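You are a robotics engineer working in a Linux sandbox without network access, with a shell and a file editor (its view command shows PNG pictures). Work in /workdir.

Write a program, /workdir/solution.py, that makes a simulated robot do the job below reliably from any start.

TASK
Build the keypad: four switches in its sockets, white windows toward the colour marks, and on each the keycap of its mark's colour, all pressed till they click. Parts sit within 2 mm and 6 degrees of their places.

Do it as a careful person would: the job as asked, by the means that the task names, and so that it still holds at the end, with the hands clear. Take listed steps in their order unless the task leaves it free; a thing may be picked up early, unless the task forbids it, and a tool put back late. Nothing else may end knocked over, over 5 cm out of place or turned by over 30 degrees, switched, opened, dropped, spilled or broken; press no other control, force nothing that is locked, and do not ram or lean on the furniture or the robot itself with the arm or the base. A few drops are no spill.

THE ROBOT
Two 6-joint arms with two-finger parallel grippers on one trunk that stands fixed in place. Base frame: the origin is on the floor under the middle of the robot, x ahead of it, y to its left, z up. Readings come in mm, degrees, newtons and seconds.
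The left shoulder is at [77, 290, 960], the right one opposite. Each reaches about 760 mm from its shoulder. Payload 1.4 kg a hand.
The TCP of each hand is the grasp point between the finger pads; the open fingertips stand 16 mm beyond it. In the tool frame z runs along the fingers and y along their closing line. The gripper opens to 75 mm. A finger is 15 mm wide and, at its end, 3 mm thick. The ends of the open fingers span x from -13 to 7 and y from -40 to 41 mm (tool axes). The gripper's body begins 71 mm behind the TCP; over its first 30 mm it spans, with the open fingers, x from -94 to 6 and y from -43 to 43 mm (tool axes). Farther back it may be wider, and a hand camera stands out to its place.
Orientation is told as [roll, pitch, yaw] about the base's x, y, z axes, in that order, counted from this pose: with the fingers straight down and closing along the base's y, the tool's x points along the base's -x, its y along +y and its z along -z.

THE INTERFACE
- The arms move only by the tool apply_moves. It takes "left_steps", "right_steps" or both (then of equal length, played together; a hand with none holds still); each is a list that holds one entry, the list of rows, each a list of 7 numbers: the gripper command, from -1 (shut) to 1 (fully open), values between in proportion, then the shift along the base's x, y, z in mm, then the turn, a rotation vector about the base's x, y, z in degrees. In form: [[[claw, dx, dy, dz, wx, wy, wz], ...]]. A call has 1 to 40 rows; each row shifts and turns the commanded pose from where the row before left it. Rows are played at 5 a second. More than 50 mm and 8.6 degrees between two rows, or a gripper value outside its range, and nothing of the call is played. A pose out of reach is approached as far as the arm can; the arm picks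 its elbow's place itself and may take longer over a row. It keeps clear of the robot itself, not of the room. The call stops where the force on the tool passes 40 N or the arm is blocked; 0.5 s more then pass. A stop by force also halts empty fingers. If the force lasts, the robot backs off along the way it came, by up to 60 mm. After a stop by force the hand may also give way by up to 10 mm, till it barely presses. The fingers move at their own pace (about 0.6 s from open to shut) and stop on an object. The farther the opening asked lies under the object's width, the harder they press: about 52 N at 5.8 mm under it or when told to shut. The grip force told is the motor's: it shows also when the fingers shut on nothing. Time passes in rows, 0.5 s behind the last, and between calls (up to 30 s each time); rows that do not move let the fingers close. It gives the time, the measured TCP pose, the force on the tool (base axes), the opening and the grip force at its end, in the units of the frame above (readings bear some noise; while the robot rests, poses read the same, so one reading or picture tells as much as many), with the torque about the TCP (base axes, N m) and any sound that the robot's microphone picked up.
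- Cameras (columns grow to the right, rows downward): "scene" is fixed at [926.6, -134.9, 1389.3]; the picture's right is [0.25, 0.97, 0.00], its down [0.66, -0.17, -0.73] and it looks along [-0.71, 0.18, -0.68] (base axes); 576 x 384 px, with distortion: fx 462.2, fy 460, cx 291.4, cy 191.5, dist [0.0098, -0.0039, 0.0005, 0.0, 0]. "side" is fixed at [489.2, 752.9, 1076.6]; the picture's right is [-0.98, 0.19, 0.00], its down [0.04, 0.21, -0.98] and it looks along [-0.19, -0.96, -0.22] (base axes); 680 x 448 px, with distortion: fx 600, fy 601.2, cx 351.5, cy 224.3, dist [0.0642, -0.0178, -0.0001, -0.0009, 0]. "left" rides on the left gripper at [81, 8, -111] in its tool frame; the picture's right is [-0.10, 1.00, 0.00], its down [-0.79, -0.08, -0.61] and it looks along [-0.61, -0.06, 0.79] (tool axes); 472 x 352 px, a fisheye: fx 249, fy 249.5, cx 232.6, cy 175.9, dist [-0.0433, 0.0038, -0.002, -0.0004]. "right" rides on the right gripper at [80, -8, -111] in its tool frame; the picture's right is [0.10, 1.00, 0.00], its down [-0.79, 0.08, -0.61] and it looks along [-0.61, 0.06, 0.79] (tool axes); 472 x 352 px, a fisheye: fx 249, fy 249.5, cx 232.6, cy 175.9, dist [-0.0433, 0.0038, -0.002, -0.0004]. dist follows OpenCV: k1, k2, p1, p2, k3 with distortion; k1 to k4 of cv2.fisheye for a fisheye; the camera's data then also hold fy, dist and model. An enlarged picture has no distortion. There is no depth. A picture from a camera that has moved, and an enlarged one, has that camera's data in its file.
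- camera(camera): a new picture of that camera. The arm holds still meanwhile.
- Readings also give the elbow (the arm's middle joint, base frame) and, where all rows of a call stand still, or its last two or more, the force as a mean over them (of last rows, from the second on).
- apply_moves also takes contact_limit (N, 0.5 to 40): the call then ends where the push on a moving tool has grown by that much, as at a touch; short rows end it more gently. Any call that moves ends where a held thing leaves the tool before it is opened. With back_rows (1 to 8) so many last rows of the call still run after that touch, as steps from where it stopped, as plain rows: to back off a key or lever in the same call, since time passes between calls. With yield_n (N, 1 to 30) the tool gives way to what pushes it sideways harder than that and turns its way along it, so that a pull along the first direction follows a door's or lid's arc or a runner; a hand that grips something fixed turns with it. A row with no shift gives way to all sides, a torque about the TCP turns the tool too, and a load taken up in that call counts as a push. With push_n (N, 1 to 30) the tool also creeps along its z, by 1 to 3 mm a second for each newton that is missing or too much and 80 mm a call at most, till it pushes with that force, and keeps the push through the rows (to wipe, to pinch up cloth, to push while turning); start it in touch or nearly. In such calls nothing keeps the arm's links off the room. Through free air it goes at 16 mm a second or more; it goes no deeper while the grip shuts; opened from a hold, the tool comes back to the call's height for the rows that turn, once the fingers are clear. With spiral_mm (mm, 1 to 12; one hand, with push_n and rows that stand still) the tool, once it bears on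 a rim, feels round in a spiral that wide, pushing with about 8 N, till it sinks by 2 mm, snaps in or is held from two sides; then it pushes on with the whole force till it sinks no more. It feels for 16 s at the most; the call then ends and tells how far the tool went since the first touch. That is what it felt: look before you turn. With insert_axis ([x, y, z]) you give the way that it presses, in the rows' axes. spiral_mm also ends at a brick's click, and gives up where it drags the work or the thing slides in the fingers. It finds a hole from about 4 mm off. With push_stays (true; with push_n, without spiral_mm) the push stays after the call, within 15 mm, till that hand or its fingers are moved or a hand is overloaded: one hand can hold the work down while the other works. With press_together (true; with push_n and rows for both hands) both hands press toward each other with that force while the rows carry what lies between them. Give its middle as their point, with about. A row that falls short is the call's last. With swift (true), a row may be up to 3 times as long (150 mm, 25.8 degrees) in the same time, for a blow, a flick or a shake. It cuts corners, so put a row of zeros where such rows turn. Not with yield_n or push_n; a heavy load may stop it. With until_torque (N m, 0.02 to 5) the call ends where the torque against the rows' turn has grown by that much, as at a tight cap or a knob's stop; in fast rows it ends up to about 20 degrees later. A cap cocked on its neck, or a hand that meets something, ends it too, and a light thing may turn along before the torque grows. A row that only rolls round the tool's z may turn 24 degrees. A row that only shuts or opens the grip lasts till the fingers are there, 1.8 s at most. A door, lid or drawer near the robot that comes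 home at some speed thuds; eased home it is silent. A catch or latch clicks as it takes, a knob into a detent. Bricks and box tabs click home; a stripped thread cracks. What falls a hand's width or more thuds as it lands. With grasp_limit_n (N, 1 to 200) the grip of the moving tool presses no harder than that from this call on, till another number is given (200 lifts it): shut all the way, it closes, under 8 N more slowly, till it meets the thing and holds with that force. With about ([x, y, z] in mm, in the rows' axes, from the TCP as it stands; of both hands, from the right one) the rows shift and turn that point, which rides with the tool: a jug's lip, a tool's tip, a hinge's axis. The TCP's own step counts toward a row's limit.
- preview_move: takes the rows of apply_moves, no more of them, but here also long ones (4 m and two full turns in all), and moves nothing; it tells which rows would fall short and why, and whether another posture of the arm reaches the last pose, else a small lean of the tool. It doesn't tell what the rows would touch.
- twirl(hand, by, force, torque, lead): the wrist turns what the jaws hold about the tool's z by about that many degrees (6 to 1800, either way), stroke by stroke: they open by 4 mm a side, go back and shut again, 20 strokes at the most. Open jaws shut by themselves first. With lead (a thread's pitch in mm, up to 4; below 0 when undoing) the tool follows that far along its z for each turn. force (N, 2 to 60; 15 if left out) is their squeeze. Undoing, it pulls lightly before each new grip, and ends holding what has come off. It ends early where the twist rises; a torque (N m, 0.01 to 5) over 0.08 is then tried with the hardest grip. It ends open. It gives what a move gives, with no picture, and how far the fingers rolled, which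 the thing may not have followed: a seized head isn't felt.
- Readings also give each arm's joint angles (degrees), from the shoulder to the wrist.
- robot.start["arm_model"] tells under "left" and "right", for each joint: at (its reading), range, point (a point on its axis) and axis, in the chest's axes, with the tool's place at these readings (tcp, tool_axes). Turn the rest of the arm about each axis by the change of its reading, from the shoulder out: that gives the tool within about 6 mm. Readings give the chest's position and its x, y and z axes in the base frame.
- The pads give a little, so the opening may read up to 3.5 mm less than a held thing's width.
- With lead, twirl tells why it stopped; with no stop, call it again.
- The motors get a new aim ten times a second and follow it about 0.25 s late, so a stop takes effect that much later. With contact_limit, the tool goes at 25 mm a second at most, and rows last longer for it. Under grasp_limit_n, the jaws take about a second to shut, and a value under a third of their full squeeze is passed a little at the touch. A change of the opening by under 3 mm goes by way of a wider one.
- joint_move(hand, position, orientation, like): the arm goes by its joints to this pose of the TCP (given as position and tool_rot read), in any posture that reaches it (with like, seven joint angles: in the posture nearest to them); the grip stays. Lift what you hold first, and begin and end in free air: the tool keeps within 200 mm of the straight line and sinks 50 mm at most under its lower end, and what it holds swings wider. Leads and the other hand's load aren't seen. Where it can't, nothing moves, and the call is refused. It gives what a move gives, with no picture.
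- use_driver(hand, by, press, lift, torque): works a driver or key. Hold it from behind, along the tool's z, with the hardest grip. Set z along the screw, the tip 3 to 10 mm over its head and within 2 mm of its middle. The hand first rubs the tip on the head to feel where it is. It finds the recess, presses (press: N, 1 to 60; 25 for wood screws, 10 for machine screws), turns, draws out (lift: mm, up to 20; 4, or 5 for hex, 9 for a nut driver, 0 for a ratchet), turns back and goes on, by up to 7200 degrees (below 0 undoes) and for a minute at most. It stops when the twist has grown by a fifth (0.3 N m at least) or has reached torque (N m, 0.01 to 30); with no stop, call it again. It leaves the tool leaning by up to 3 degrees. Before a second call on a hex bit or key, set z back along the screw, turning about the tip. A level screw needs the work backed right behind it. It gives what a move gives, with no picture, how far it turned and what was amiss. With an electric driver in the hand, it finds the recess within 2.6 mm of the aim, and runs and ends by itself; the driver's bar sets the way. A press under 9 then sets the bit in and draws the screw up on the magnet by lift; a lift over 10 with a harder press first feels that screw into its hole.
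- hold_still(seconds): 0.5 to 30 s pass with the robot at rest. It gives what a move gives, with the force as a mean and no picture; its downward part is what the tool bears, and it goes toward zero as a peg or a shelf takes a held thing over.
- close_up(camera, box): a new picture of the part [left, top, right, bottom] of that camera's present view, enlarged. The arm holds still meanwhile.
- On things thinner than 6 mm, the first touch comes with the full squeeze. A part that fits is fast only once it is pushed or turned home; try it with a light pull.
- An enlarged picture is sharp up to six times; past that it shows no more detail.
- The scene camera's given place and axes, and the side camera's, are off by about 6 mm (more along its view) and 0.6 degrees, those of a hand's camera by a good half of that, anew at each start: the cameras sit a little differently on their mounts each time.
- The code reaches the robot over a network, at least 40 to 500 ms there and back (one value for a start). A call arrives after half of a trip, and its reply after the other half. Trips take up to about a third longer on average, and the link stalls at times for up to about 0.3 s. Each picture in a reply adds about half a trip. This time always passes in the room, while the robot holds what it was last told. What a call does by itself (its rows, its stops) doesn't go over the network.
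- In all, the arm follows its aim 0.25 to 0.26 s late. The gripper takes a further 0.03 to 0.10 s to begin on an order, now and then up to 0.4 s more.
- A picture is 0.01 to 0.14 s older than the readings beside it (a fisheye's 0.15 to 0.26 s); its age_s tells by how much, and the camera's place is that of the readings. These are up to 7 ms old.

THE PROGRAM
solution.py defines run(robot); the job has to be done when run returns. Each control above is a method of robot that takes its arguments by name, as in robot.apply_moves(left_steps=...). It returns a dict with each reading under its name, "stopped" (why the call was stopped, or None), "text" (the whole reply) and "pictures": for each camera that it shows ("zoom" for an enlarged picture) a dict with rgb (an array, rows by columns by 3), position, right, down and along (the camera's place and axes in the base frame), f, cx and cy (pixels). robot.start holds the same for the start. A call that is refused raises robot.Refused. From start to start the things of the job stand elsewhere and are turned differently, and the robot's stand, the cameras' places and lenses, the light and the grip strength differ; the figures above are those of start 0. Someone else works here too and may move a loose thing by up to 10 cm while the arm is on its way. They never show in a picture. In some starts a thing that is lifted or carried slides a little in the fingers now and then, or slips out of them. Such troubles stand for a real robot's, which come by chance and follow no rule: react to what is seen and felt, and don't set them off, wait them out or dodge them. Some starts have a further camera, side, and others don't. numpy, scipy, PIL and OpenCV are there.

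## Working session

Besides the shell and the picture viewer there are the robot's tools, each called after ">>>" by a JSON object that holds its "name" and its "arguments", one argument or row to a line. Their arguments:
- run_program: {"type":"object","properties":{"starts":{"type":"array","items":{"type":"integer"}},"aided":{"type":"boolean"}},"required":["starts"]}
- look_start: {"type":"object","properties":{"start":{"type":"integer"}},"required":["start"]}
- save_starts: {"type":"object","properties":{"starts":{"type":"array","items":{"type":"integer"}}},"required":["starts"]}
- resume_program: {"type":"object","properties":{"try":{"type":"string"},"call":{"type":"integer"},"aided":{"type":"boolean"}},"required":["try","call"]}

Start 0 reads:
clock: 0.0
left_position: [304.9, 134.4, 970.5]
left_tool_rot: [-0.2, 0.1, -0.1]
left_ft_force: [-0.3, 1.1, -0.8]
left_ft_torque: [-0.02, 0.0, -0.01]
left_opening: 74.9
left_gripper_force: 0.0
left_joint angles: [29.7, 13.3, 0.0, 91.8, 74.8, 89.8, 29.6]
left_elbow: [129.9, 260.1, 1216.9]
right_position: [305.6, -135.4, 970.4]
right_tool_rot: [0.3, -0.1, 0.2]
right_ft_force: [-0.6, -0.1, -1.0]
right_ft_torque: [0.0, 0.01, -0.03]
right_opening: 74.9
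right_gripper_force: 0.0
right_joint angles: [29.5, 13.1, 0.0, 92.1, 74.6, 89.8, 29.4]
right_elbow: [130.3, -261.1, 1217.0]
chest position: [-0.1, -0.1, 960.0]
chest axes: [[1.0, 0.0004, 0.0], [-0.0004, 1.0, 0.0], [0.0, 0.0, 1.0]]
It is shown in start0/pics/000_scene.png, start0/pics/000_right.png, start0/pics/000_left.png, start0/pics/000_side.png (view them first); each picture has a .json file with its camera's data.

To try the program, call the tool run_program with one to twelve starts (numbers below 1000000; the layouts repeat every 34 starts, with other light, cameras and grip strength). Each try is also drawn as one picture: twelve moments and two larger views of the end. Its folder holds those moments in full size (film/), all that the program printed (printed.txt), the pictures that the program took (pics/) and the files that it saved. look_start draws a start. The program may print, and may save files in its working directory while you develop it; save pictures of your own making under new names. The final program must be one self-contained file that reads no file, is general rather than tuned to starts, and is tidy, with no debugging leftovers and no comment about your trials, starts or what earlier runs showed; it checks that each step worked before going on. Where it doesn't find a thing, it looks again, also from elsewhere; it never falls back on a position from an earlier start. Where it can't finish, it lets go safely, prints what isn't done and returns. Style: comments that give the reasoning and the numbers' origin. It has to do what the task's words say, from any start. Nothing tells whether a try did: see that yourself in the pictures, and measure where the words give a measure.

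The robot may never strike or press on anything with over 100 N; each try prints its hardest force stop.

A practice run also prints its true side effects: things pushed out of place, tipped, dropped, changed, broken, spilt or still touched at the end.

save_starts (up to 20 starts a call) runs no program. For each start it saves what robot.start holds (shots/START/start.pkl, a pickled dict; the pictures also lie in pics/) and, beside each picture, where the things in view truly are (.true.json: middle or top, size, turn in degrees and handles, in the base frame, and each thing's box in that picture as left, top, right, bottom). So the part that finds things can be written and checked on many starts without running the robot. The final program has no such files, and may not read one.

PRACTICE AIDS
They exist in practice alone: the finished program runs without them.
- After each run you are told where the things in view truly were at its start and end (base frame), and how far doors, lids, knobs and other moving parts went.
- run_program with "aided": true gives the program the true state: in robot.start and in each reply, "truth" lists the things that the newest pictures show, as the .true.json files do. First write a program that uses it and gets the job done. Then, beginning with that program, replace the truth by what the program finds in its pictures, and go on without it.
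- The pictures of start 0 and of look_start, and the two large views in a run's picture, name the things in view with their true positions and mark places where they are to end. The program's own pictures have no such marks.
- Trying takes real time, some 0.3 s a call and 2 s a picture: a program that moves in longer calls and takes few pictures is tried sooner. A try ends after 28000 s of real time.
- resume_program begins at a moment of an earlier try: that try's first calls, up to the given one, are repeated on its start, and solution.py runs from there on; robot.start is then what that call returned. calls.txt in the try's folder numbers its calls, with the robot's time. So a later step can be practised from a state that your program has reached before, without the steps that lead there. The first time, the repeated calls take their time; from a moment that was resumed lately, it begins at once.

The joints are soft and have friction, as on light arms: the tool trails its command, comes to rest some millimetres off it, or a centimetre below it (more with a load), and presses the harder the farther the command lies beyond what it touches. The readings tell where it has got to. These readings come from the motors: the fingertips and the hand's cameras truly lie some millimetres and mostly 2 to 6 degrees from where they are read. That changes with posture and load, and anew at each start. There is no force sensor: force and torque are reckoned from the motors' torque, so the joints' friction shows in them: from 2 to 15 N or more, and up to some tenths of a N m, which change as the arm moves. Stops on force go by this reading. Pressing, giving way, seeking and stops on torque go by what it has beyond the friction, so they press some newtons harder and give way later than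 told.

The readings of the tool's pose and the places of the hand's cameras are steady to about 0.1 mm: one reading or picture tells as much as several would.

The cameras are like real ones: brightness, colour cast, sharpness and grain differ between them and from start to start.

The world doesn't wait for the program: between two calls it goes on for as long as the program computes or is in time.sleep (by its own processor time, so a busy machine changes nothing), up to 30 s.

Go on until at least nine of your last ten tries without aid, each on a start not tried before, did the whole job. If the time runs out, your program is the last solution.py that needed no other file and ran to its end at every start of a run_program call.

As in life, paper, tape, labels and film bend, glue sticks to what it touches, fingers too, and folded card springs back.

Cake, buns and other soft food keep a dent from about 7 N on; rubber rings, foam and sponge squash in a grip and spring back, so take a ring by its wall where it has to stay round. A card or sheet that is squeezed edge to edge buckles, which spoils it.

```bash
cd /workdir; ls -laR . | head -50; for f in start0/pics/*.json; do echo $f; cat $f; echo; done; nproc; free -g; python3 -c "import cv2, scipy, numpy; print(cv2.__version__, scipy.__version__, numpy.__version__)"
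```

```text
.:
total 16
drwxr-xr-x  4 agent agent 4096 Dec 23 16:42 .
drwxr-xr-x 22 root  root  4096 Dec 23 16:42 ..
drwxr-xr-x  2 agent agent 4096 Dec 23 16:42 pics
drwxr-xr-x  3 agent agent 4096 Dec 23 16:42 start0

./pics:
total 8
drwxr-xr-x 2 agent agent 4096 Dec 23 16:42 .
drwxr-xr-x 4 agent agent 4096 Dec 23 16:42 ..

./start0:
total 12
drwxr-xr-x 3 agent agent 4096 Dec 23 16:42 .
drwxr-xr-x 4 agent agent 4096 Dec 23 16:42 ..
drwxr-xr-x 2 agent agent 4096 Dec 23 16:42 pics

./start0/pics:
total 1308
drwxr-xr-x 2 agent agent   4096 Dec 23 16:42 .
drwxr-xr-x 3 agent agent   4096 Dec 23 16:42 ..
-rw-r--r-- 1 agent agent    274 Jan  1  1970 000_left.json
-rw-r--r-- 1 agent agent 269224 Jan  1  1970 000_left.png
-rw-r--r-- 1 agent agent    274 Jan  1  1970 000_right.json
-rw-r--r-- 1 agent agent 232170 Jan  1  1970 000_right.png
-rw-r--r-- 1 agent agent    271 Jan  1  1970 000_scene.json
-rw-r--r-- 1 agent agent 333398 Jan  1  1970 000_scene.png
-rw-r--r-- 1 agent agent    274 Jan  1  1970 000_side.json
-rw-r--r-- 1 agent agent 471399 Jan  1  1970 000_side.png
start0/pics/000_left.json
{"position": [224.0, 141.7, 1081.9], "right": [0.0987, 0.9951, -0.005], "down": [0.7879, -0.0752, 0.6112], "along": [0.6079, -0.0642, -0.7915], "f": 249.0, "cx": 232.6, "cy": 175.9, "fy": 249.5, "dist": [-0.0433, 0.0038, -0.002, -0.0004], "model": "fisheye", "age_s": 0.197}
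start0/pics/000_right.json
{"position": [224.9, -143.6, 1081.9], "right": [-0.1008, 0.9949, 0.0028], "down": [0.7858, 0.0779, 0.6135], "along": [0.6102, 0.0641, -0.7897], "f": 249.0, "cx": 232.6, "cy": 175.9, "fy": 249.5, "dist": [-0.0433, 0.0038, -0.002, -0.0004], "model": "fisheye", "age_s": 0.199}
start0/pics/000_scene.json
{"position": [926.6, -134.9, 1389.3], "right": [0.2475, 0.9689, 0.0], "down": [0.6606, -0.1687, -0.7316], "along": [-0.7088, 0.1811, -0.6818], "f": 462.2, "cx": 291.4, "cy": 191.5, "fy": 460.0, "dist": [0.0098, -0.0039, 0.0005, 0.0, 0], "model": "radial", "age_s": 0.051}
start0/pics/000_side.json
{"position": [489.2, 752.9, 1076.6], "right": [-0.9812, 0.193, 0.0], "down": [0.0417, 0.2121, -0.9763], "along": [-0.1884, -0.958, -0.2162], "f": 600.0, "cx": 351.5, "cy": 224.3, "fy": 601.2, "dist": [0.0642, -0.0178, -0.0001, -0.0009, 0], "model": "radial", "age_s": 0.049}
2
               total        used        free      shared  buff/cache   available
Mem:               3           0           3           0           0           3
Swap:              0           0           0
4.12.0 1.16.1 2.3.5
```

View /workdir/start0/pics/000_scene.png

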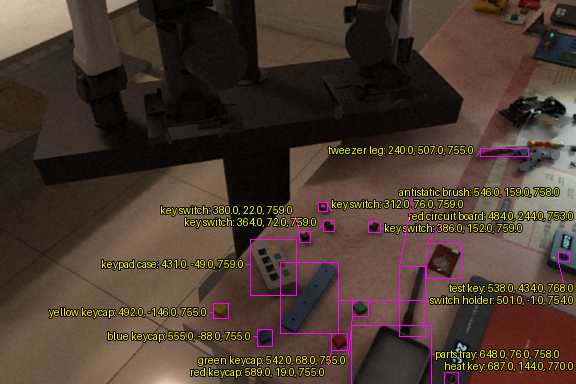

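View /workdir/start0/pics/000_right.png

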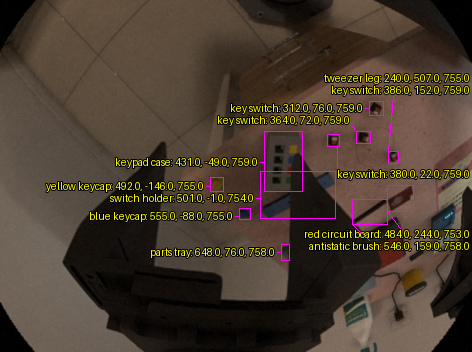

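View /workdir/start0/pics/000_left.png

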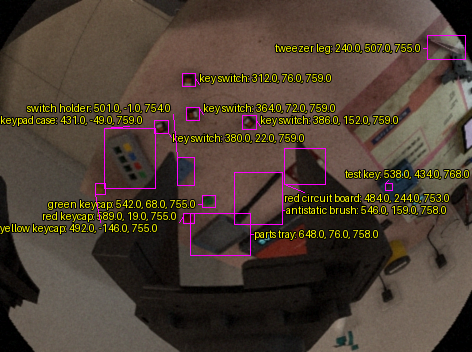

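View /workdir/start0/pics/000_side.png

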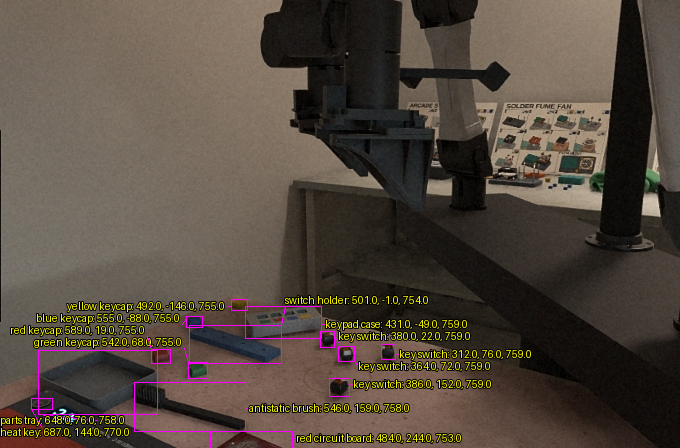

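>>> {"name": "save_starts", "arguments": {
  "starts": [0,1,2,3,4,5,6,7,8,9,10,11,12,13,14,15,16]
}}

```text
shots/0: start.pkl, pics/000_scene.true.json, pics/000_right.true.json, pics/000_left.true.json, pics/000_side.true.json
shots/1: start.pkl, pics/000_scene.true.json, pics/000_right.true.json, pics/000_left.true.json, pics/000_side.true.json
shots/2: start.pkl, pics/000_scene.true.json, pics/000_right.true.json, pics/000_left.true.json, pics/000_side.true.json
shots/3: start.pkl, pics/000_scene.true.json, pics/000_right.true.json, pics/000_left.true.json, pics/000_side.true.json
shots/4: start.pkl, pics/000_scene.true.json, pics/000_right.true.json, pics/000_left.true.json, pics/000_side.true.json
shots/5: start.pkl, pics/000_scene.true.json, pics/000_right.true.json, pics/000_left.true.json, pics/000_side.true.json
shots/6: start.pkl, pics/000_scene.true.json, pics/000_right.true.json, pics/000_left.true.json, pics/000_side.true.json
shots/7: start.pkl, pics/000_scene.true.json, pics/000_right.true.json, pics/000_left.true.json, pics/000_side.true.json
shots/8: start.pkl, pics/000_scene.true.json, pics/000_right.true.json, pics/000_left.true.json, pics/000_side.true.json
shots/9: start.pkl, pics/000_scene.true.json, pics/000_right.true.json, pics/000_left.true.json, pics/000_side.true.json
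shots/10: start.pkl, pics/000_scene.true.json, pics/000_right.true.json, pics/000_left.true.json, pics/000_side.true.json
shots/11: start.pkl, pics/000_scene.true.json, pics/000_right.true.json, pics/000_left.true.json, pics/000_side.true.json
shots/12: start.pkl, pics/000_scene.true.json, pics/000_right.true.json, pics/000_left.true.json, pics/000_side.true.json
shots/13: start.pkl, pics/000_scene.true.json, pics/000_right.true.json, pics/000_left.true.json, pics/000_side.true.json
shots/14: start.pkl, pics/000_scene.true.json, pics/000_right.true.json, pics/000_left.true.json, pics/000_side.true.json
shots/15: start.pkl, pics/000_scene.true.json, pics/000_right.true.json, pics/000_left.true.json, pics/000_side.true.json
shots/16: start.pkl, pics/000_scene.true.json, pics/000_right.true.json, pics/000_left.true.json, pics/000_side.true.json
```

>>> {"name": "look_start", "arguments": {
  "start": 1
}}

```text
clock: 0.0
left_position: [316.3, 236.7, 970.3]
left_tool_rot: [0.0, 0.0, -0.1]
left_ft_force: [-0.2, -0.3, 0.5]
left_ft_torque: [0.0, -0.02, 0.01]
left_opening: 75.0
left_gripper_force: 0.2
left_joint angles: [11.9, 7.7, 0.0, 98.6, 73.7, 90.0, 11.8]
left_elbow: [113.9, 289.0, 1222.1]
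right_position: [290.6, -411.9, 968.6]
right_tool_rot: [-0.3, 0.2, -0.1]
right_ft_force: [0.0, -0.2, 0.4]
right_ft_torque: [-0.01, 0.01, -0.02]
right_opening: 75.0
right_gripper_force: 0.2
right_joint angles: [-22.1, 5.4, 0.0, 101.6, 73.1, 90.3, -22.0]
right_elbow: [102.2, -317.1, 1223.1]
chest position: [-0.0, 0.1, 960.1]
chest axes: [[1.0, 0.0004, 0.0], [-0.0004, 1.0, 0.0], [0.0, 0.0, 1.0]]
pictures: runs/002_start1/pics/000_scene.png, runs/002_start1/pics/000_right.png, runs/002_start1/pics/000_left.png, runs/002_start1/pics/000_side.png
```

>>> {"name": "save_starts", "arguments": {
  "starts": [17,18,19,20,21,22,23,24,25,26,27,28,29,30,31,32,33]
}}

```text
shots/17: start.pkl, pics/000_scene.true.json, pics/000_right.true.json, pics/000_left.true.json, pics/000_side.true.json
shots/18: start.pkl, pics/000_scene.true.json, pics/000_right.true.json, pics/000_left.true.json, pics/000_side.true.json
shots/19: start.pkl, pics/000_scene.true.json, pics/000_right.true.json, pics/000_left.true.json, pics/000_side.true.json
shots/20: start.pkl, pics/000_scene.true.json, pics/000_right.true.json, pics/000_left.true.json, pics/000_side.true.json
shots/21: start.pkl, pics/000_scene.true.json, pics/000_right.true.json, pics/000_left.true.json, pics/000_side.true.json
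shots/22: start.pkl, pics/000_scene.true.json, pics/000_right.true.json, pics/000_left.true.json, pics/000_side.true.json
shots/23: start.pkl, pics/000_scene.true.json, pics/000_right.true.json, pics/000_left.true.json, pics/000_side.true.json
shots/24: start.pkl, pics/000_scene.true.json, pics/000_right.true.json, pics/000_left.true.json, pics/000_side.true.json
shots/25: start.pkl, pics/000_scene.true.json, pics/000_right.true.json, pics/000_left.true.json, pics/000_side.true.json
shots/26: start.pkl, pics/000_scene.true.json, pics/000_right.true.json, pics/000_left.true.json, pics/000_side.true.json
shots/27: start.pkl, pics/000_scene.true.json, pics/000_right.true.json, pics/000_left.true.json, pics/000_side.true.json
shots/28: start.pkl, pics/000_scene.true.json, pics/000_right.true.json, pics/000_left.true.json, pics/000_side.true.json
shots/29: start.pkl, pics/000_scene.true.json, pics/000_right.true.json, pics/000_left.true.json, pics/000_side.true.json
shots/30: start.pkl, pics/000_scene.true.json, pics/000_right.true.json, pics/000_left.true.json, pics/000_side.true.json
shots/31: start.pkl, pics/000_scene.true.json, pics/000_right.true.json, pics/000_left.true.json, pics/000_side.true.json
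shots/32: start.pkl, pics/000_scene.true.json, pics/000_right.true.json, pics/000_left.true.json, pics/000_side.true.json
shots/33: start.pkl, pics/000_scene.true.json, pics/000_right.true.json, pics/000_left.true.json, pics/000_side.true.json
```

```bash
cd /workdir; ls shots/0 shots/0/pics; cat shots/0/pics/000_scene.true.json; python3 -c "
import pickle
s=pickle.load(open('shots/0/start.pkl','rb'))
for k,v in s.items():
    if k=='pictures':
        for c,p in v.items(): print(c,{a:(b if a!='rgb' else b.shape) for a,b in p.items()})
    else: print(k,repr(v))
"
```

```text
shots/0:
pics
start.pkl

shots/0/pics:
000_left.json
000_left.png
000_left.true.json
000_right.json
000_right.png
000_right.true.json
000_scene.json
000_scene.png
000_scene.true.json
000_side.json
000_side.png
000_side.true.json
{"time_s": 0.0, "things": [{"name": "keypad case", "centre": [431.0, -49.0, 759.0], "size": [100.0, 48.0, 18.0], "yaw": -171.0, "tilt": 0, "foot_top_z": [750.0, 768.0], "box": [250, 239, 296, 295]}, {"name": "key switch", "centre": [364.0, 72.0, 759.0], "size": [16.0, 16.0, 18.0], "yaw": -176.0, "tilt": 0, "foot_top_z": [750.0, 768.0], "box": [323, 220, 334, 231]}, {"name": "key switch", "centre": [386.0, 152.0, 759.0], "size": [16.0, 16.0, 18.0], "yaw": -45.0, "tilt": 0, "foot_top_z": [750.0, 768.0], "box": [368, 221, 380, 232]}, {"name": "key switch", "centre": [312.0, 76.0, 759.0], "size": [16.0, 16.0, 18.0], "yaw": 81.0, "tilt": 0, "foot_top_z": [750.0, 768.0], "box": [318, 202, 327, 211]}, {"name": "key switch", "centre": [380.0, 22.0, 759.0], "size": [16.0, 16.0, 18.0], "yaw": -78.0, "tilt": 0, "foot_top_z": [750.0, 768.0], "box": [299, 231, 310, 242]}, {"name": "green keycap", "centre": [542.0, 68.0, 755.0], "size": [18.0, 18.0, 9.0], "yaw": 109.0, "tilt": 0, "foot_top_z":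 [750.0, 759.0], "box": [352, 300, 368, 316]}, {"name": "red keycap", "centre": [589.0, 19.0, 755.0], "size": [18.0, 18.0, 9.0], "yaw": -73.0, "tilt": 0, "foot_top_z": [750.0, 759.0], "box": [331, 333, 347, 350]}, {"name": "blue keycap", "centre": [555.0, -88.0, 755.0], "size": [18.0, 18.0, 9.0], "yaw": 15.0, "tilt": 0, "foot_top_z": [750.0, 759.0], "box": [257, 329, 272, 346]}, {"name": "yellow keycap", "centre": [492.0, -146.0, 755.0], "size": [18.0, 18.0, 9.0], "yaw": 140.0, "tilt": 0, "foot_top_z": [750.0, 759.0], "box": [213, 303, 228, 318]}, {"name": "red circuit board", "centre": [484.0, 244.0, 753.0], "size": [64.0, 42.0, 6.0], "yaw": -45.0, "tilt": 0, "foot_top_z": [750.0, 756.0], "box": [426, 243, 461, 278]}, {"name": "switch holder", "centre": [501.0, -1.0, 754.0], "size": [140.0, 28.0, 8.0], "yaw": -45.0, "tilt": 0, "foot_top_z": [750.0, 758.0], "box": [280, 262, 338, 333]}, {"name": "antistatic brush", "centre": [546.0, 159.0, 758.0], "size": [138.0, 14.0, 17.0], "yaw": -37.0, "tilt": 0, "foot_top_z": [750.0, 767.0], "box": [399, 266, 425, 336]}, {"name": "parts tray", "centre": [648.0, 76.0, 758.0], "size": [110.0, 80.0, 16.0], "yaw": -45.0, "tilt": 0, "foot_top_z": [750.0, 766.0], "box": [351, 325, 431, 385]}, {"name": "test key", "centre": [538.0, 434.0, 768.0], "handles": [[538.0, 434.0, 769.0]], "moves": "slides", "axis": [0.0, 0.0, -1.0], "now": -0.0, "shut_open": [0.0, 2.0], "box": [558, 252, 569, 261]}, {"name": "heat key", "centre": [687.0, 144.0, 770.0], "handles": [[687.0, 144.0, 771.0]], "moves": "slides", "axis": [0.0, 0.0, -1.0], "now": -0.0, "shut_open": [0.0, 2.0], "box": [444, 372, 458, 385]}, {"name": "tweezer leg", "centre": [240.0, 507.0, 755.0], "moves": "turns", "axis": [0.0, 0.0, 1.0], "pivot": [236.0, 462.0, 755.0], "now": -0.0, "shut_open":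 [0.0, 4.0], "box": [480, 148, 528, 156]}]}stopped None
text 'clock: 0.0\nleft_position: [304.9, 134.4, 970.5]\nleft_tool_rot: [-0.2, 0.1, -0.1]\nleft_ft_force: [-0.3, 1.1, -0.8]\nleft_ft_torque: [-0.02, 0.0, -0.01]\nleft_opening: 74.9\nleft_gripper_force: 0.0\nleft_joint angles: [29.7, 13.3, 0.0, 91.8, 74.8, 89.8, 29.6]\nleft_elbow: [129.9, 260.1, 1216.9]\nright_position: [305.6, -135.4, 970.4]\nright_tool_rot: [0.3, -0.1, 0.2]\nright_ft_force: [-0.6, -0.1, -1.0]\nright_ft_torque: [0.0, 0.01, -0.03]\nright_opening: 74.9\nright_gripper_force: 0.0\nright_joint angles: [29.5, 13.1, 0.0, 92.1, 74.6, 89.8, 29.4]\nright_elbow: [130.3, -261.1, 1217.0]\nchest position: [-0.1, -0.1, 960.0]\nchest axes: [[1.0, 0.0004, 0.0], [-0.0004, 1.0, 0.0], [0.0, 0.0, 1.0]]'
clock 0.0
left_position [304.9, 134.4, 970.5]
left_tool_rot [-0.2, 0.1, -0.1]
left_ft_force [-0.3, 1.1, -0.8]
left_ft_torque [-0.02, 0.0, -0.01]
left_opening 74.9
left_gripper_force 0.0
left_joint angles [29.7, 13.3, 0.0, 91.8, 74.8, 89.8, 29.6]
left_elbow [129.9, 260.1, 1216.9]
right_position [305.6, -135.4, 970.4]
right_tool_rot [0.3, -0.1, 0.2]
right_ft_force [-0.6, -0.1, -1.0]
right_ft_torque [0.0, 0.01, -0.03]
right_opening 74.9
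right_gripper_force 0.0
right_joint angles [29.5, 13.1, 0.0, 92.1, 74.6, 89.8, 29.4]
right_elbow [130.3, -261.1, 1217.0]
chest position [-0.1, -0.1, 960.0]
chest axes [[1.0, 0.0004, 0.0], [-0.0004, 1.0, 0.0], [0.0, 0.0, 1.0]]
scene {'position': array([ 926.6, -134.9, 1389.3]), 'right': array([0.2475, 0.9689, 0.    ]), 'down': array([ 0.6606, -0.1687, -0.7316]), 'along': array([-0.7088,  0.1811, -0.6818]), 'f': 462.2, 'cx': 291.4, 'cy': 191.5, 'fy': 460.0, 'dist': array([ 0.0098, -0.0039,  0.0005,  0.    ,  0.    ]), 'model': 'radial', 'age_s': 0.051, 'rgb': (384, 576, 3)}
right {'position': array([ 224.9, -143.6, 1081.9]), 'right': array([-0.1008,  0.9949,  0.0028]), 'down': array([0.7858, 0.0779, 0.6135]), 'along': array([ 0.6102,  0.0641, -0.7897]), 'f': 249.0, 'cx': 232.6, 'cy': 175.9, 'fy': 249.5, 'dist': array([-0.0433,  0.0038, -0.002 , -0.0004]), 'model': 'fisheye', 'age_s': 0.199, 'rgb': (352, 472, 3)}
left {'position': array([ 224. ,  141.7, 1081.9]), 'right': array([ 0.0987,  0.9951, -0.005 ]), 'down': array([ 0.7879, -0.0752,  0.6112]), 'along': array([ 0.6079, -0.0642, -0.7915]), 'f': 249.0, 'cx': 232.6, 'cy': 175.9, 'fy': 249.5, 'dist': array([-0.0433,  0.0038, -0.002 , -0.0004]), 'model': 'fisheye', 'age_s': 0.197, 'rgb': (352, 472, 3)}
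side {'position': array([ 489.2,  752.9, 1076.6]), 'right': array([-0.9812,  0.193 ,  0.    ]), 'down': array([ 0.0417,  0.2121, -0.9763]), 'along': array([-0.1884, -0.958 , -0.2162]), 'f': 600.0, 'cx': 351.5, 'cy': 224.3, 'fy': 601.2, 'dist': array([ 0.0642, -0.0178, -0.0001, -0.0009,  0.    ]), 'model': 'radial', 'age_s': 0.049, 'rgb': (448, 680, 3)}
arm_model {'left': {'at': [29.73, 13.34, 0.0, 91.79, 74.84, 89.79, 29.6], 'range': [[-148.0, 173.0], [-88.0, 118.0], [0.0, 0.0], [2.0, 175.0], [-88.0, 88.0], [2.0, 178.0], [-118.0, 118.0]], 'point': [[60.0, 300.0, -40.9], [77.4, 290.1, 0.0], [77.4, 290.1, 0.0], [130.2, 259.9, 256.9], [349.2, 134.8, 250.8], [383.5, 115.2, 176.8], [349.2, 134.7, 141.5]], 'axis': [[0.0, 0.0, -1.0], [0.496, 0.8683, 0.0], [0.0, 0.0, 0.0], [0.496, 0.8683, 0.0], [0.496, 0.8683, 0.0], [0.8683, -0.496, 0.0004], [0.0015, 0.0033, 1.0]], 'slides': [False, False, False, False, False, False, False], 'tcp': [305.0, 134.3, 10.6], 'tool_axes': [[-1.0, 0.0023, 0.0015], [0.0023, 1.0, -0.0033], [-0.0015, -0.0033, -1.0]]}, 'right': {'at': [29.51, 13.1, 0.0, 92.1, 74.59, 89.81, 29.38], 'range': [[-148.0, 173.0], [-88.0, 118.0], [0.0, 0.0], [2.0, 175.0], [-88.0, 88.0], [2.0, 178.0], [-118.0, 118.0]], 'point': [[60.0, -300.0, -40.9], [77.4, -290.1, 0.0], [77.4, -290.1, 0.0], [129.5, -260.7, 257.1], [348.9, -136.4, 250.8], [383.5, -116.9, 176.9], [349.2, -136.2, 141.5]], 'axis': [[0.0, 0.0, 1.0], [-0.4926, 0.8703, 0.0], [0.0, 0.0, 0.0], [-0.4926, 0.8703, 0.0], [-0.4926, 0.8703, 0.0], [-0.8702, -0.4926, -0.0037], [0.0016, 0.0047, -1.0]], 'slides': [False, False, False, False, False, False, False], 'tcp': [305.4, -135.6, 10.4], 'tool_axes': [[-1.0, -0.0022, -0.0016], [-0.0022, 1.0, 0.0047], [0.0016, 0.0047, -1.0]]}}
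```

View /workdir/runs/002_start1/pics/000_scene.png

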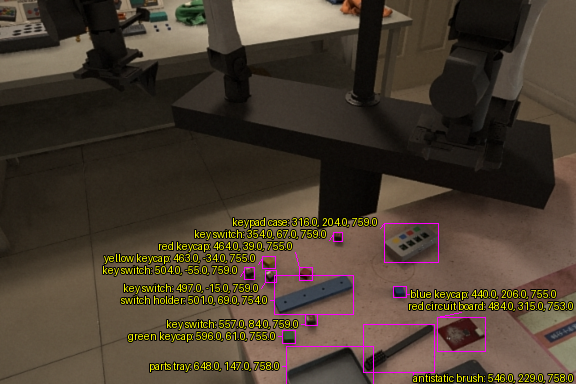

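```bash
cd /workdir; cat > tab.py <<'E'
import json,glob,pickle,numpy as np
for s in range(34):
    st=pickle.load(open(f'shots/{s}/start.pkl','rb'))
    th={}
    for f in glob.glob(f'shots/{s}/pics/*.true.json'):
        for t in json.load(open(f))['things']:
            th[(t['name'],tuple(t['centre']))]=t
    print(s,list(st['pictures']),'L',st['left_position'],'R',st['right_position'],'scene',st['pictures']['scene']['position'], st['pictures']['scene']['rgb'].shape, st['pictures']['left']['rgb'].shape)
    for k,t in sorted(th.items()):
        if any(w in t['name'] for w in('keypad','key switch','keycap','holder')):
            print('    ',t['name'],t['centre'],t.get('size'),t.get('yaw'),t.get('tilt'))
E
python3 tab.py | head -220
```

```text
0 ['scene', 'right', 'left', 'side'] L [304.9, 134.4, 970.5] R [305.6, -135.4, 970.4] scene [ 926.6 -134.9 1389.3] (384, 576, 3) (352, 472, 3)
     blue keycap [555.0, -88.0, 755.0] [18.0, 18.0, 9.0] 15.0 0
     green keycap [542.0, 68.0, 755.0] [18.0, 18.0, 9.0] 109.0 0
     key switch [312.0, 76.0, 759.0] [16.0, 16.0, 18.0] 81.0 0
     key switch [364.0, 72.0, 759.0] [16.0, 16.0, 18.0] -176.0 0
     key switch [380.0, 22.0, 759.0] [16.0, 16.0, 18.0] -78.0 0
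     key switch [386.0, 152.0, 759.0] [16.0, 16.0, 18.0] -45.0 0
     keypad case [431.0, -49.0, 759.0] [100.0, 48.0, 18.0] -171.0 0
     red keycap [589.0, 19.0, 755.0] [18.0, 18.0, 9.0] -73.0 0
     switch holder [501.0, -1.0, 754.0] [140.0, 28.0, 8.0] -45.0 0
     yellow keycap [492.0, -146.0, 755.0] [18.0, 18.0, 9.0] 140.0 0
1 ['scene', 'right', 'left', 'side'] L [316.3, 236.7, 970.3] R [290.6, -411.9, 968.6] scene [ 967.   219.1 1377.1] (384, 576, 3) (352, 472, 3)
     blue keycap [440.0, 206.0, 755.0] [18.0, 18.0, 9.0] 118.0 0
     green keycap [596.0, 61.0, 755.0] [18.0, 18.0, 9.0] 26.0 0
     key switch [354.0, 67.0, 759.0] [16.0, 16.0, 18.0] -76.0 0
     key switch [497.0, -15.0, 759.0] [16.0, 16.0, 18.0] -30.0 0
     key switch [504.0, -55.0, 759.0] [16.0, 16.0, 18.0] -47.0 0
     key switch [557.0, 84.0, 759.0] [16.0, 16.0, 18.0] 29.0 0
     keypad case [316.0, 204.0, 759.0] [100.0, 48.0, 18.0] -34.0 0
     red keycap [464.0, 39.0, 755.0] [18.0, 18.0, 9.0] -101.0 0
     switch holder [501.0, 69.0, 754.0] [140.0, 28.0, 8.0] -45.0 0
     yellow keycap [463.0, -34.0, 755.0] [18.0, 18.0, 9.0] 68.0 0
2 ['scene', 'right', 'left', 'side'] L [316.6, 237.5, 969.4] R [269.1, -51.6, 997.3] scene [ 939.2   19.6 1438.4] (384, 576, 3) (352, 472, 3)
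     blue keycap [303.0, 109.0, 755.0] [18.0, 18.0, 9.0] -50.0 0
     green keycap [559.0, 111.0, 755.0] [18.0, 18.0, 9.0] -135.0 0
     key switch [378.0, 200.0, 759.0] [16.0, 16.0, 18.0] -86.0 0
     key switch [382.0, 62.0, 759.0] [16.0, 16.0, 18.0] -154.0 0
     key switch [442.0, 139.0, 758.0] [16.0, 16.0, 18.0] -70.0 142
     key switch [632.0, 55.0, 759.0] [16.0, 16.0, 18.0] -176.0 0
     keypad case [464.0, 18.0, 759.0] [100.0, 48.0, 18.0] -37.0 0
     red keycap [376.0, 111.0, 755.0] [18.0, 18.0, 9.0] 170.0 0
     switch holder [501.0, 69.0, 754.0] [140.0, 28.0, 8.0] -45.0 0
     yellow keycap [422.0, 213.0, 755.0] [18.0, 18.0, 9.0] 175.0 0
3 ['scene', 'right', 'left', 'side'] L [321.0, 94.9, 970.6] R [291.9, -162.7, 1018.9] scene [ 975.5 -121.5 1317.6] (384, 576, 3) (352, 472, 3)
     blue keycap [353.0, 129.0, 755.0] [18.0, 18.0, 9.0] 85.0 0
     green keycap [346.0, 44.0, 755.0] [18.0, 18.0, 9.0] 79.0 0
     key switch [393.0, 53.0, 759.0] [16.0, 16.0, 18.0] -83.0 0
     key switch [406.0, -11.0, 759.0] [16.0, 16.0, 18.0] -156.0 0
     key switch [530.0, 52.0, 759.0] [16.0, 16.0, 18.0] 25.0 0
     key switch [585.0, -9.0, 759.0] [16.0, 16.0, 18.0] 110.0 0
     keypad case [486.0, -98.0, 759.0] [100.0, 48.0, 18.0] -60.0 0
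     red keycap [428.0, -39.0, 755.0] [18.0, 18.0, 9.0] -49.0 0
     switch holder [501.0, -1.0, 754.0] [140.0, 28.0, 8.0] -45.0 0
     yellow keycap [444.0, 107.0, 755.0] [18.0, 18.0, 9.0] -13.0 0
4 ['scene', 'right', 'left', 'side'] L [307.2, 247.0, 1029.3] R [268.1, -54.5, 970.3] scene [1346.3   65.8 1516.2] (384, 576, 3) (352, 472, 3)
     blue keycap [650.0, 104.0, 755.0] [18.0, 18.0, 9.0] -24.0 0
     green keycap [536.0, 205.0, 755.0] [18.0, 18.0, 9.0] -35.0 0
     key switch [409.0, 120.0, 759.0] [16.0, 16.0, 18.0] -91.0 0
     key switch [563.0, 1.0, 759.0] [16.0, 16.0, 18.0] 10.0 0
     key switch [579.0, 186.0, 759.0] [16.0, 16.0, 18.0] 110.0 0
     key switch [605.0, 154.0, 759.0] [16.0, 16.0, 18.0] 152.0 0
     keypad case [488.0, 37.0, 759.0] [100.0, 48.0, 18.0] -111.0 0
     red keycap [438.0, 209.0, 755.0] [18.0, 18.0, 9.0] 146.0 0
     switch holder [536.0, 105.0, 754.0] [140.0, 28.0, 8.0] -45.0 0
     yellow keycap [419.0, 271.0, 755.0] [18.0, 18.0, 9.0] 76.0 0
5 ['scene', 'right', 'left', 'side'] L [302.3, 143.5, 990.9] R [308.9, -127.5, 1002.8] scene [1018.8  -67.2 1304.8] (384, 576, 3) (352, 472, 3)
     blue keycap [397.0, 183.0, 755.0] [18.0, 18.0, 9.0] 129.0 0
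     green keycap [506.0, 82.0, 755.0] [18.0, 18.0, 9.0] 157.0 0
     key switch [372.0, 155.0, 759.0] [16.0, 16.0, 18.0] -155.0 0
     key switch [483.0, 222.0, 759.0] [16.0, 16.0, 18.0] 37.0 0
     key switch [527.0, -87.0, 759.0] [16.0, 16.0, 18.0] -153.0 0
     key switch [565.0, -19.0, 758.0] [16.0, 16.0, 18.0] 100.0 103
     keypad case [444.0, 7.0, 759.0] [100.0, 48.0, 18.0] -104.0 0
     red keycap [472.0, 137.0, 755.0] [18.0, 18.0, 9.0] -168.0 0
     switch holder [582.0, 16.0, 754.0] [140.0, 28.0, 8.0] -61.0 0
     yellow keycap [601.0, 90.0, 755.0] [18.0, 18.0, 9.0] 86.0 0
6 ['scene', 'right', 'left', 'side'] L [304.7, 136.5, 970.7] R [248.6, -114.2, 1026.2] scene [ 909.1 -228.1 1339.5] (384, 576, 3) (352, 472, 3)
     blue keycap [516.0, 115.0, 755.0] [18.0, 18.0, 9.0] 3.0 0
     green keycap [340.0, 111.0, 755.0] [18.0, 18.0, 9.0] -119.0 0
     key switch [393.0, 48.0, 759.0] [16.0, 16.0, 18.0] 133.0 0
     key switch [430.0, -12.0, 759.0] [16.0, 16.0, 18.0] -82.0 0
     key switch [467.0, 13.0, 759.0] [16.0, 16.0, 18.0] 49.0 0
     key switch [487.0, 199.0, 759.0] [16.0, 16.0, 18.0] -45.0 0
     keypad case [508.0, -58.0, 759.0] [100.0, 48.0, 18.0] -127.0 0
     red keycap [438.0, 59.0, 755.0] [18.0, 18.0, 9.0] 91.0 0
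     switch holder [501.0, 69.0, 754.0] [140.0, 28.0, 8.0] -45.0 0
     yellow keycap [384.0, 132.0, 755.0] [18.0, 18.0, 9.0] 101.0 0
7 ['scene', 'right', 'left', 'side'] L [297.5, 151.3, 970.5] R [281.0, -430.5, 969.8] scene [ 817.7 -424.6 1450. ] (384, 576, 3) (352, 472, 3)
     blue keycap [411.0, -10.0, 755.0] [18.0, 18.0, 9.0] -24.0 0
     green keycap [470.0, -103.0, 755.0] [18.0, 18.0, 9.0] -100.0 0
     key switch [435.0, 151.0, 759.0] [16.0, 16.0, 18.0] -144.0 0
     key switch [492.0, 132.0, 759.0] [16.0, 16.0, 18.0] 164.0 0
     key switch [496.0, 58.0, 759.0] [16.0, 16.0, 18.0] -121.0 0
     key switch [534.0, 71.0, 759.0] [16.0, 16.0, 18.0] 61.0 0
     keypad case [342.0, 40.0, 759.0] [100.0, 48.0, 18.0] 41.0 0
     red keycap [463.0, -23.0, 755.0] [18.0, 18.0, 9.0] -26.0 0
     switch holder [465.0, 34.0, 754.0] [140.0, 28.0, 8.0] -45.0 0
     yellow keycap [456.0, 99.0, 755.0] [18.0, 18.0, 9.0] -52.0 0
8 ['scene', 'right', 'left', 'side'] L [317.5, 102.4, 970.6] R [251.3, -106.2, 1018.1] scene [ 248.7 -594.3 1344. ] (384, 576, 3) (352, 472, 3)
     blue keycap [445.0, -27.0, 755.0] [18.0, 18.0, 9.0] 41.0 0
     green keycap [360.0, 54.0, 755.0] [18.0, 18.0, 9.0] 171.0 0
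     key switch [222.0, 142.0, 759.0] [16.0, 16.0, 18.0] 88.0 0
     key switch [329.0, 166.0, 759.0] [16.0, 16.0, 18.0] -99.0 0
     key switch [546.0, 82.0, 759.0] [16.0, 16.0, 18.0] 5.0 0
     key switch [566.0, 47.0, 759.0] [16.0, 16.0, 18.0] 164.0 0
     keypad case [466.0, -99.0, 759.0] [100.0, 48.0, 18.0] -120.0 0
     red keycap [402.0, -57.0, 755.0] [18.0, 18.0, 9.0] -19.0 0
     switch holder [465.0, 34.0, 754.0] [140.0, 28.0, 8.0] -45.0 0
     yellow keycap [357.0, -4.0, 755.0] [18.0, 18.0, 9.0] -87.0 0
9 ['scene', 'right', 'left', 'side'] L [347.6, 188.9, 970.3] R [317.7, -105.8, 970.3] scene [ 817.9  172.6 1475.8] (384, 576, 3) (352, 472, 3)
     blue keycap [538.0, -72.0, 755.0] [18.0, 18.0, 9.0] -117.0 0
     green keycap [349.0, -63.0, 755.0] [18.0, 18.0, 9.0] 3.0 0
     key switch [342.0, -21.0, 759.0] [16.0, 16.0, 18.0] -36.0 0
     key switch [392.0, -72.0, 759.0] [16.0, 16.0, 18.0] -38.0 0
     key switch [394.0, -129.0, 759.0] [16.0, 16.0, 18.0] 85.0 0
     key switch [395.0, -21.0, 759.0] [16.0, 16.0, 18.0] -58.0 0
     keypad case [516.0, 49.0, 759.0] [100.0, 48.0, 18.0] -80.0 0
     red keycap [347.0, 104.0, 755.0] [18.0, 18.0, 9.0] 94.0 0
     switch holder [453.0, -55.0, 754.0] [140.0, 28.0, 8.0] -90.0 0
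     yellow keycap [359.0, 61.0, 755.0] [18.0, 18.0, 9.0] 27.0 0
10 ['scene', 'right', 'left', 'side'] L [348.5, 187.0, 970.4] R [262.7, -76.8, 1004.1] scene [ 782.4  -70.1 1502. ] (384, 576, 3) (352, 472, 3)
     blue keycap [549.0, 77.0, 755.0] [18.0, 18.0, 9.0] -50.0 0
     green keycap [245.0, 93.0, 755.0] [18.0, 18.0, 9.0] 53.0 0
     key switch [289.0, 260.0, 759.0] [16.0, 16.0, 18.0] 149.0 0
     key switch [428.0, 167.0, 759.0] [16.0, 16.0, 18.0] 51.0 0
     key switch [486.0, -22.0, 759.0] [16.0, 16.0, 18.0] -126.0 0
     key switch [489.0, 83.0, 759.0] [16.0, 16.0, 18.0] -120.0 0
     keypad case [347.0, 41.0, 759.0] [100.0, 48.0, 18.0] -139.0 0
     red keycap [413.0, -5.0, 755.0] [18.0, 18.0, 9.0] -151.0 0
     switch holder [430.0, 69.0, 754.0] [140.0, 28.0, 8.0] -45.0 0
     yellow keycap [448.0, 106.0, 755.0] [18.0, 18.0, 9.0] 132.0 0
11 ['scene', 'right', 'left', 'side'] L [314.7, 110.9, 969.5] R [314.6, -108.7, 970.2] scene [ 902.  -191.2 1446.6] (384, 576, 3) (352, 472, 3)
     blue keycap [566.0, 115.0, 755.0] [18.0, 18.0, 9.0] -70.0 0
     green keycap [600.0, -28.0, 755.0] [18.0, 18.0, 9.0] 19.0 0
     key switch [415.0, -24.0, 759.0] [16.0, 16.0, 18.0] -21.0 0
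     key switch [521.0, 96.0, 759.0] [16.0, 16.0, 18.0] -122.0 0
     key switch [603.0, -125.0, 759.0] [16.0, 16.0, 18.0] -67.0 0
     key switch [639.0, -30.0, 759.0] [16.0, 16.0, 18.0] -22.0 0
     keypad case [489.0, -80.0, 759.0] [100.0, 48.0, 18.0] -92.0 0
     red keycap [483.0, 115.0, 755.0] [18.0, 18.0, 9.0] 170.0 0
     switch holder [553.0, -55.0, 754.0] [140.0, 28.0, 8.0] -90.0 0
     yellow keycap [500.0, 37.0, 755.0] [18.0, 18.0, 9.0] -98.0 0
12 ['scene', 'right', 'left', 'side'] L [322.8, 228.7, 970.4] R [282.7, -426.6, 968.2] scene [ 864.1 -107.  1536.2] (384, 576, 3) (352, 472, 3)
     blue keycap [429.0, -4.0, 755.0] [18.0, 18.0, 9.0] -32.0 0
     green keycap [469.0, 164.0, 755.0] [18.0, 18.0, 9.0] 107.0 0
     key switch [353.0, 202.0, 759.0] [16.0, 16.0, 18.0] 26.0 0
     key switch [372.0, 150.0, 759.0] [16.0, 16.0, 18.0] -176.0 0
     key switch [461.0, -41.0, 759.0] [16.0, 16.0, 18.0] 101.0 0
     key switch [487.0, 77.0, 759.0] [16.0, 16.0, 18.0] -104.0 0
     keypad case [305.0, 79.0, 759.0] [100.0, 48.0, 18.0] 51.0 0
     red keycap [295.0, 197.0, 755.0] [18.0, 18.0, 9.0] 43.0 0
     switch holder [430.0, 69.0, 754.0] [140.0, 28.0, 8.0] -45.0 0
     yellow keycap [376.0, -27.0, 755.0] [18.0, 18.0, 9.0] 14.0 0
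13 ['scene', 'right', 'left', 'side'] L [311.3, 244.6, 969.0] R [270.2, -36.9, 1000.7] scene [ 834.   561.2 1315.1] (384, 576, 3) (352, 472, 3)
     blue keycap [431.0, 25.0, 755.0] [18.0, 18.0, 9.0] -42.0 0
     green keycap [486.0, 215.0, 755.0] [18.0, 18.0, 9.0] -150.0 0
     key switch [378.0, 144.0, 759.0] [16.0, 16.0, 18.0] -175.0 0
     key switch [544.0, -21.0, 759.0] [16.0, 16.0, 18.0] 146.0 0
     key switch [578.0, 7.0, 759.0] [16.0, 16.0, 18.0] 103.0 0
     key switch [581.0, 206.0, 759.0] [16.0, 16.0, 18.0] -60.0 0
     keypad case [486.0, 51.0, 759.0] [100.0, 48.0, 18.0] -43.0 0
     red keycap [432.0, 118.0, 755.0] [18.0, 18.0, 9.0] -108.0 0
     switch holder [536.0, 105.0, 754.0] [140.0, 28.0, 8.0] -45.0 0
     yellow keycap [442.0, 181.0, 755.0] [18.0, 18.0, 9.0] 21.0 0
14 ['scene', 'right', 'left', 'side'] L [345.1, 193.5, 970.4] R [297.8, -150.1, 1012.9] scene [ 866.5  109.3 1449.1] (384, 576, 3) (352, 472, 3)
     blue keycap [500.0, -10.0, 755.0] [18.0, 18.0, 9.0] -113.0 0
     green keycap [373.0, -143.0, 755.0] [18.0, 18.0, 9.0] 146.0 0
     key switch [341.0, -5.0, 759.0] [16.0, 16.0, 18.0] 69.0 0
     key switch [393.0, -19.0, 759.0] [16.0, 16.0, 18.0] 46.0 0
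     key switch [396.0, -78.0, 759.0] [16.0, 16.0, 18.0] 132.0 0
     key switch [508.0, -76.0, 759.0] [16.0, 16.0, 18.0] 162.0 0
     keypad case [449.0, 159.0, 759.0] [100.0, 48.0, 18.0] 10.0 0
     red keycap [546.0, 25.0, 755.0] [18.0, 18.0, 9.0] 115.0 0
     switch holder [453.0, -55.0, 754.0] [140.0, 28.0, 8.0] -90.0 0
     yellow keycap [493.0, -153.0, 755.0] [18.0, 18.0, 9.0] -9.0 0
15 ['scene', 'right', 'left', 'side'] L [264.6, 458.8, 968.6] R [313.7, -114.3, 969.5] scene [ 834.6 -257.3 1508. ] (384, 576, 3) (352, 472, 3)
     blue keycap [647.0, 5.0, 755.0] [18.0, 18.0, 9.0] -57.0 0
     green keycap [441.0, 99.0, 755.0] [18.0, 18.0, 9.0] -123.0 0
     key switch [426.0, 147.0, 759.0] [16.0, 16.0, 18.0] -91.0 0
     key switch [493.0, 94.0, 759.0] [16.0, 16.0, 18.0] -36.0 0
     key switch [555.0, 116.0, 759.0] [16.0, 16.0, 18.0] -171.0 0
     key switch [613.0, -98.0, 759.0] [16.0, 16.0, 18.0] -60.0 0
     keypad case [526.0, -92.0, 759.0] [100.0, 48.0, 18.0] -47.0 0
     red keycap [507.0, 133.0, 755.0] [18.0, 18.0, 9.0] -142.0 0
     yellow keycap [424.0, -12.0, 755.0] [18.0, 18.0, 9.0] -105.0 0
16 ['scene', 'right', 'left', 'side'] L [341.1, 198.5, 970.8] R [311.9, -119.6, 992.8] scene [ 816.3  447.3 1384.4] (384, 576, 3) (352, 472, 3)
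     blue keycap [490.0, 119.0, 755.0] [18.0, 18.0, 9.0] -163.0 0
     green keycap [586.0, 98.0, 755.0] [18.0, 18.0, 9.0] -75.0 0
     key switch [392.0, 68.0, 759.0] [16.0, 16.0, 18.0] -173.0 0
     key switch [446.0, 52.0, 759.0] [16.0, 16.0, 18.0] -169.0 0
     key switch [600.0, -104.0, 759.0] [16.0, 16.0, 18.0] 78.0 0
     key switch [600.0, 30.0, 759.0] [16.0, 16.0, 18.0] 142.0 0
     keypad case [479.0, -40.0, 759.0] [100.0, 48.0, 18.0] 163.0 0
     red keycap [450.0, 168.0, 755.0] [18.0, 18.0, 9.0] -14.0 0
     switch holder [571.0, -1.0, 754.0] [140.0, 28.0, 8.0] -45.0 0
     yellow keycap [555.0, 155.0, 755.0] [18.0, 18.0, 9.0] -16.0 0
17 ['scene', 'right', 'left', 'side'] L [309.4, 125.8, 970.6] R [293.7, -158.9, 992.4] scene [ 945.   179.  1353.3] (384, 576, 3) (352, 472, 3)
     blue keycap [277.0, -63.0, 755.0] [18.0, 18.0, 9.0] 22.0 0
     green keycap [434.0, 83.0, 755.0] [18.0, 18.0, 9.0] 166.0 0
     key switch [354.0, 8.0, 759.0] [16.0, 16.0, 18.0] 34.0 0
     key switch [413.0, -27.0, 759.0] [16.0, 16.0, 18.0] -50.0 0
     key switch [464.0, 49.0, 759.0] [16.0, 16.0, 18.0] -22.0 0
     key switch [509.0, -58.0, 759.0] [16.0, 16.0, 18.0] -69.0 0
     keypad case [575.0, 37.0, 759.0] [100.0, 48.0, 18.0] 72.0 0
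     red keycap [320.0, -43.0, 755.0] [18.0, 18.0, 9.0] 170.0 0
     switch holder [423.0, -76.0, 754.0] [140.0, 28.0, 8.0] -135.0 0
     yellow keycap [462.0, -107.0, 755.0] [18.0, 18.0, 9.0] 55.0 0
18 ['scene', 'right', 'left', 'side'] L [307.2, 131.4, 970.4] R [267.2, -449.4, 967.8] scene [ 986.3 -471.9 1373.2] (384, 576, 3) (352, 472, 3)
     blue keycap [624.0, -16.0, 755.0] [18.0, 18.0, 9.0] 50.0 0
     green keycap [581.0, -24.0, 755.0] [18.0, 18.0, 9.0] -10.0 0
     key switch [381.0, -58.0, 759.0] [16.0, 16.0, 18.0] 39.0 0
     key switch [438.0, -94.0, 759.0] [16.0, 16.0, 18.0] 9.0 0
     key switch [473.0, 61.0, 759.0] [16.0, 16.0, 18.0] -62.0 0
     key switch [569.0, 62.0, 759.0] [16.0, 16.0, 18.0] 65.0 0
     keypad case [370.0, 79.0, 759.0] [100.0, 48.0, 18.0] -158.0 0
     red keycap [520.0, 13.0, 755.0] [18.0, 18.0, 9.0] 72.0 0
     switch holder [395.0, -3.0, 754.0] [140.0, 28.0, 8.0] 180.0 0
     yellow keycap [342.0, -50.0, 755.0] [18.0, 18.0, 9.0] 164.0 0
19 ['scene', 'right', 'left', 'side'] L [323.5, 225.0, 1029.9] R [298.2, -398.9, 969.3] scene [ 623.2 -561.7 1510.3] (384, 576, 3) (352, 472, 3)
     blue keycap [611.0, 149.0, 755.0] [18.0, 18.0, 9.0] 43.0 0
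     green keycap [415.0, 145.0, 755.0] [18.0, 18.0, 9.0] 90.0 0
     key switch [380.0, 102.0, 759.0] [16.0, 16.0, 18.0] 21.0 0
     key switch [537.0, -42.0, 759.0] [16.0, 16.0, 18.0] 1.0 0
     key switch [552.0, 161.0, 759.0] [16.0, 16.0, 18.0] -113.0 0
     key switch [557.0, -9.0, 759.0] [16.0, 16.0, 18.0] -70.0 0
     keypad case [463.0, 46.0, 759.0] [100.0, 48.0, 18.0] -164.0 0
     red keycap [530.0, 220.0, 755.0] [18.0, 18.0, 9.0] -139.0 0
     switch holder [536.0, 105.0, 754.0] [140.0, 28.0, 8.0] -45.0 0
     yellow keycap [467.0, 260.0, 755.0] [18.0, 18.0, 9.0] 66.0 0
20 ['scene', 'right', 'left', 'side'] L [318.0, 100.0, 970.7] R [305.8, -135.1, 996.1] scene [ 876.9   91.4 1397.3] (384, 576, 3) (352, 472, 3)Traceback (most recent call last):
  File "/workdir/tab.py", line 11, in <module>
    print('    ',t['name'],t['centre'],t.get('size'),t.get('yaw'),t.get('tilt'))
    ~~~~~^^^^^^^^^^^^^^^^^^^^^^^^^^^^^^^^^^^^^^^^^^^^^^^^^^^^^^^^^^^^^^^^^^^^^^^
BrokenPipeError: [Errno 32] Broken pipe
```

```bash
cd /workdir; mkdir -p v; python3 -c "
import cv2,numpy as np
ims=[cv2.imread(f'shots/{s}/pics/000_scene.png') for s in range(12)]
ims=[cv2.resize(i,(576,384)) for i in ims]
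cv2.imwrite('v/m.png',np.vstack([np.hstack(ims[i*3:i*3+3]) for i in range(4)]))
"
```

```text
(no output)
```

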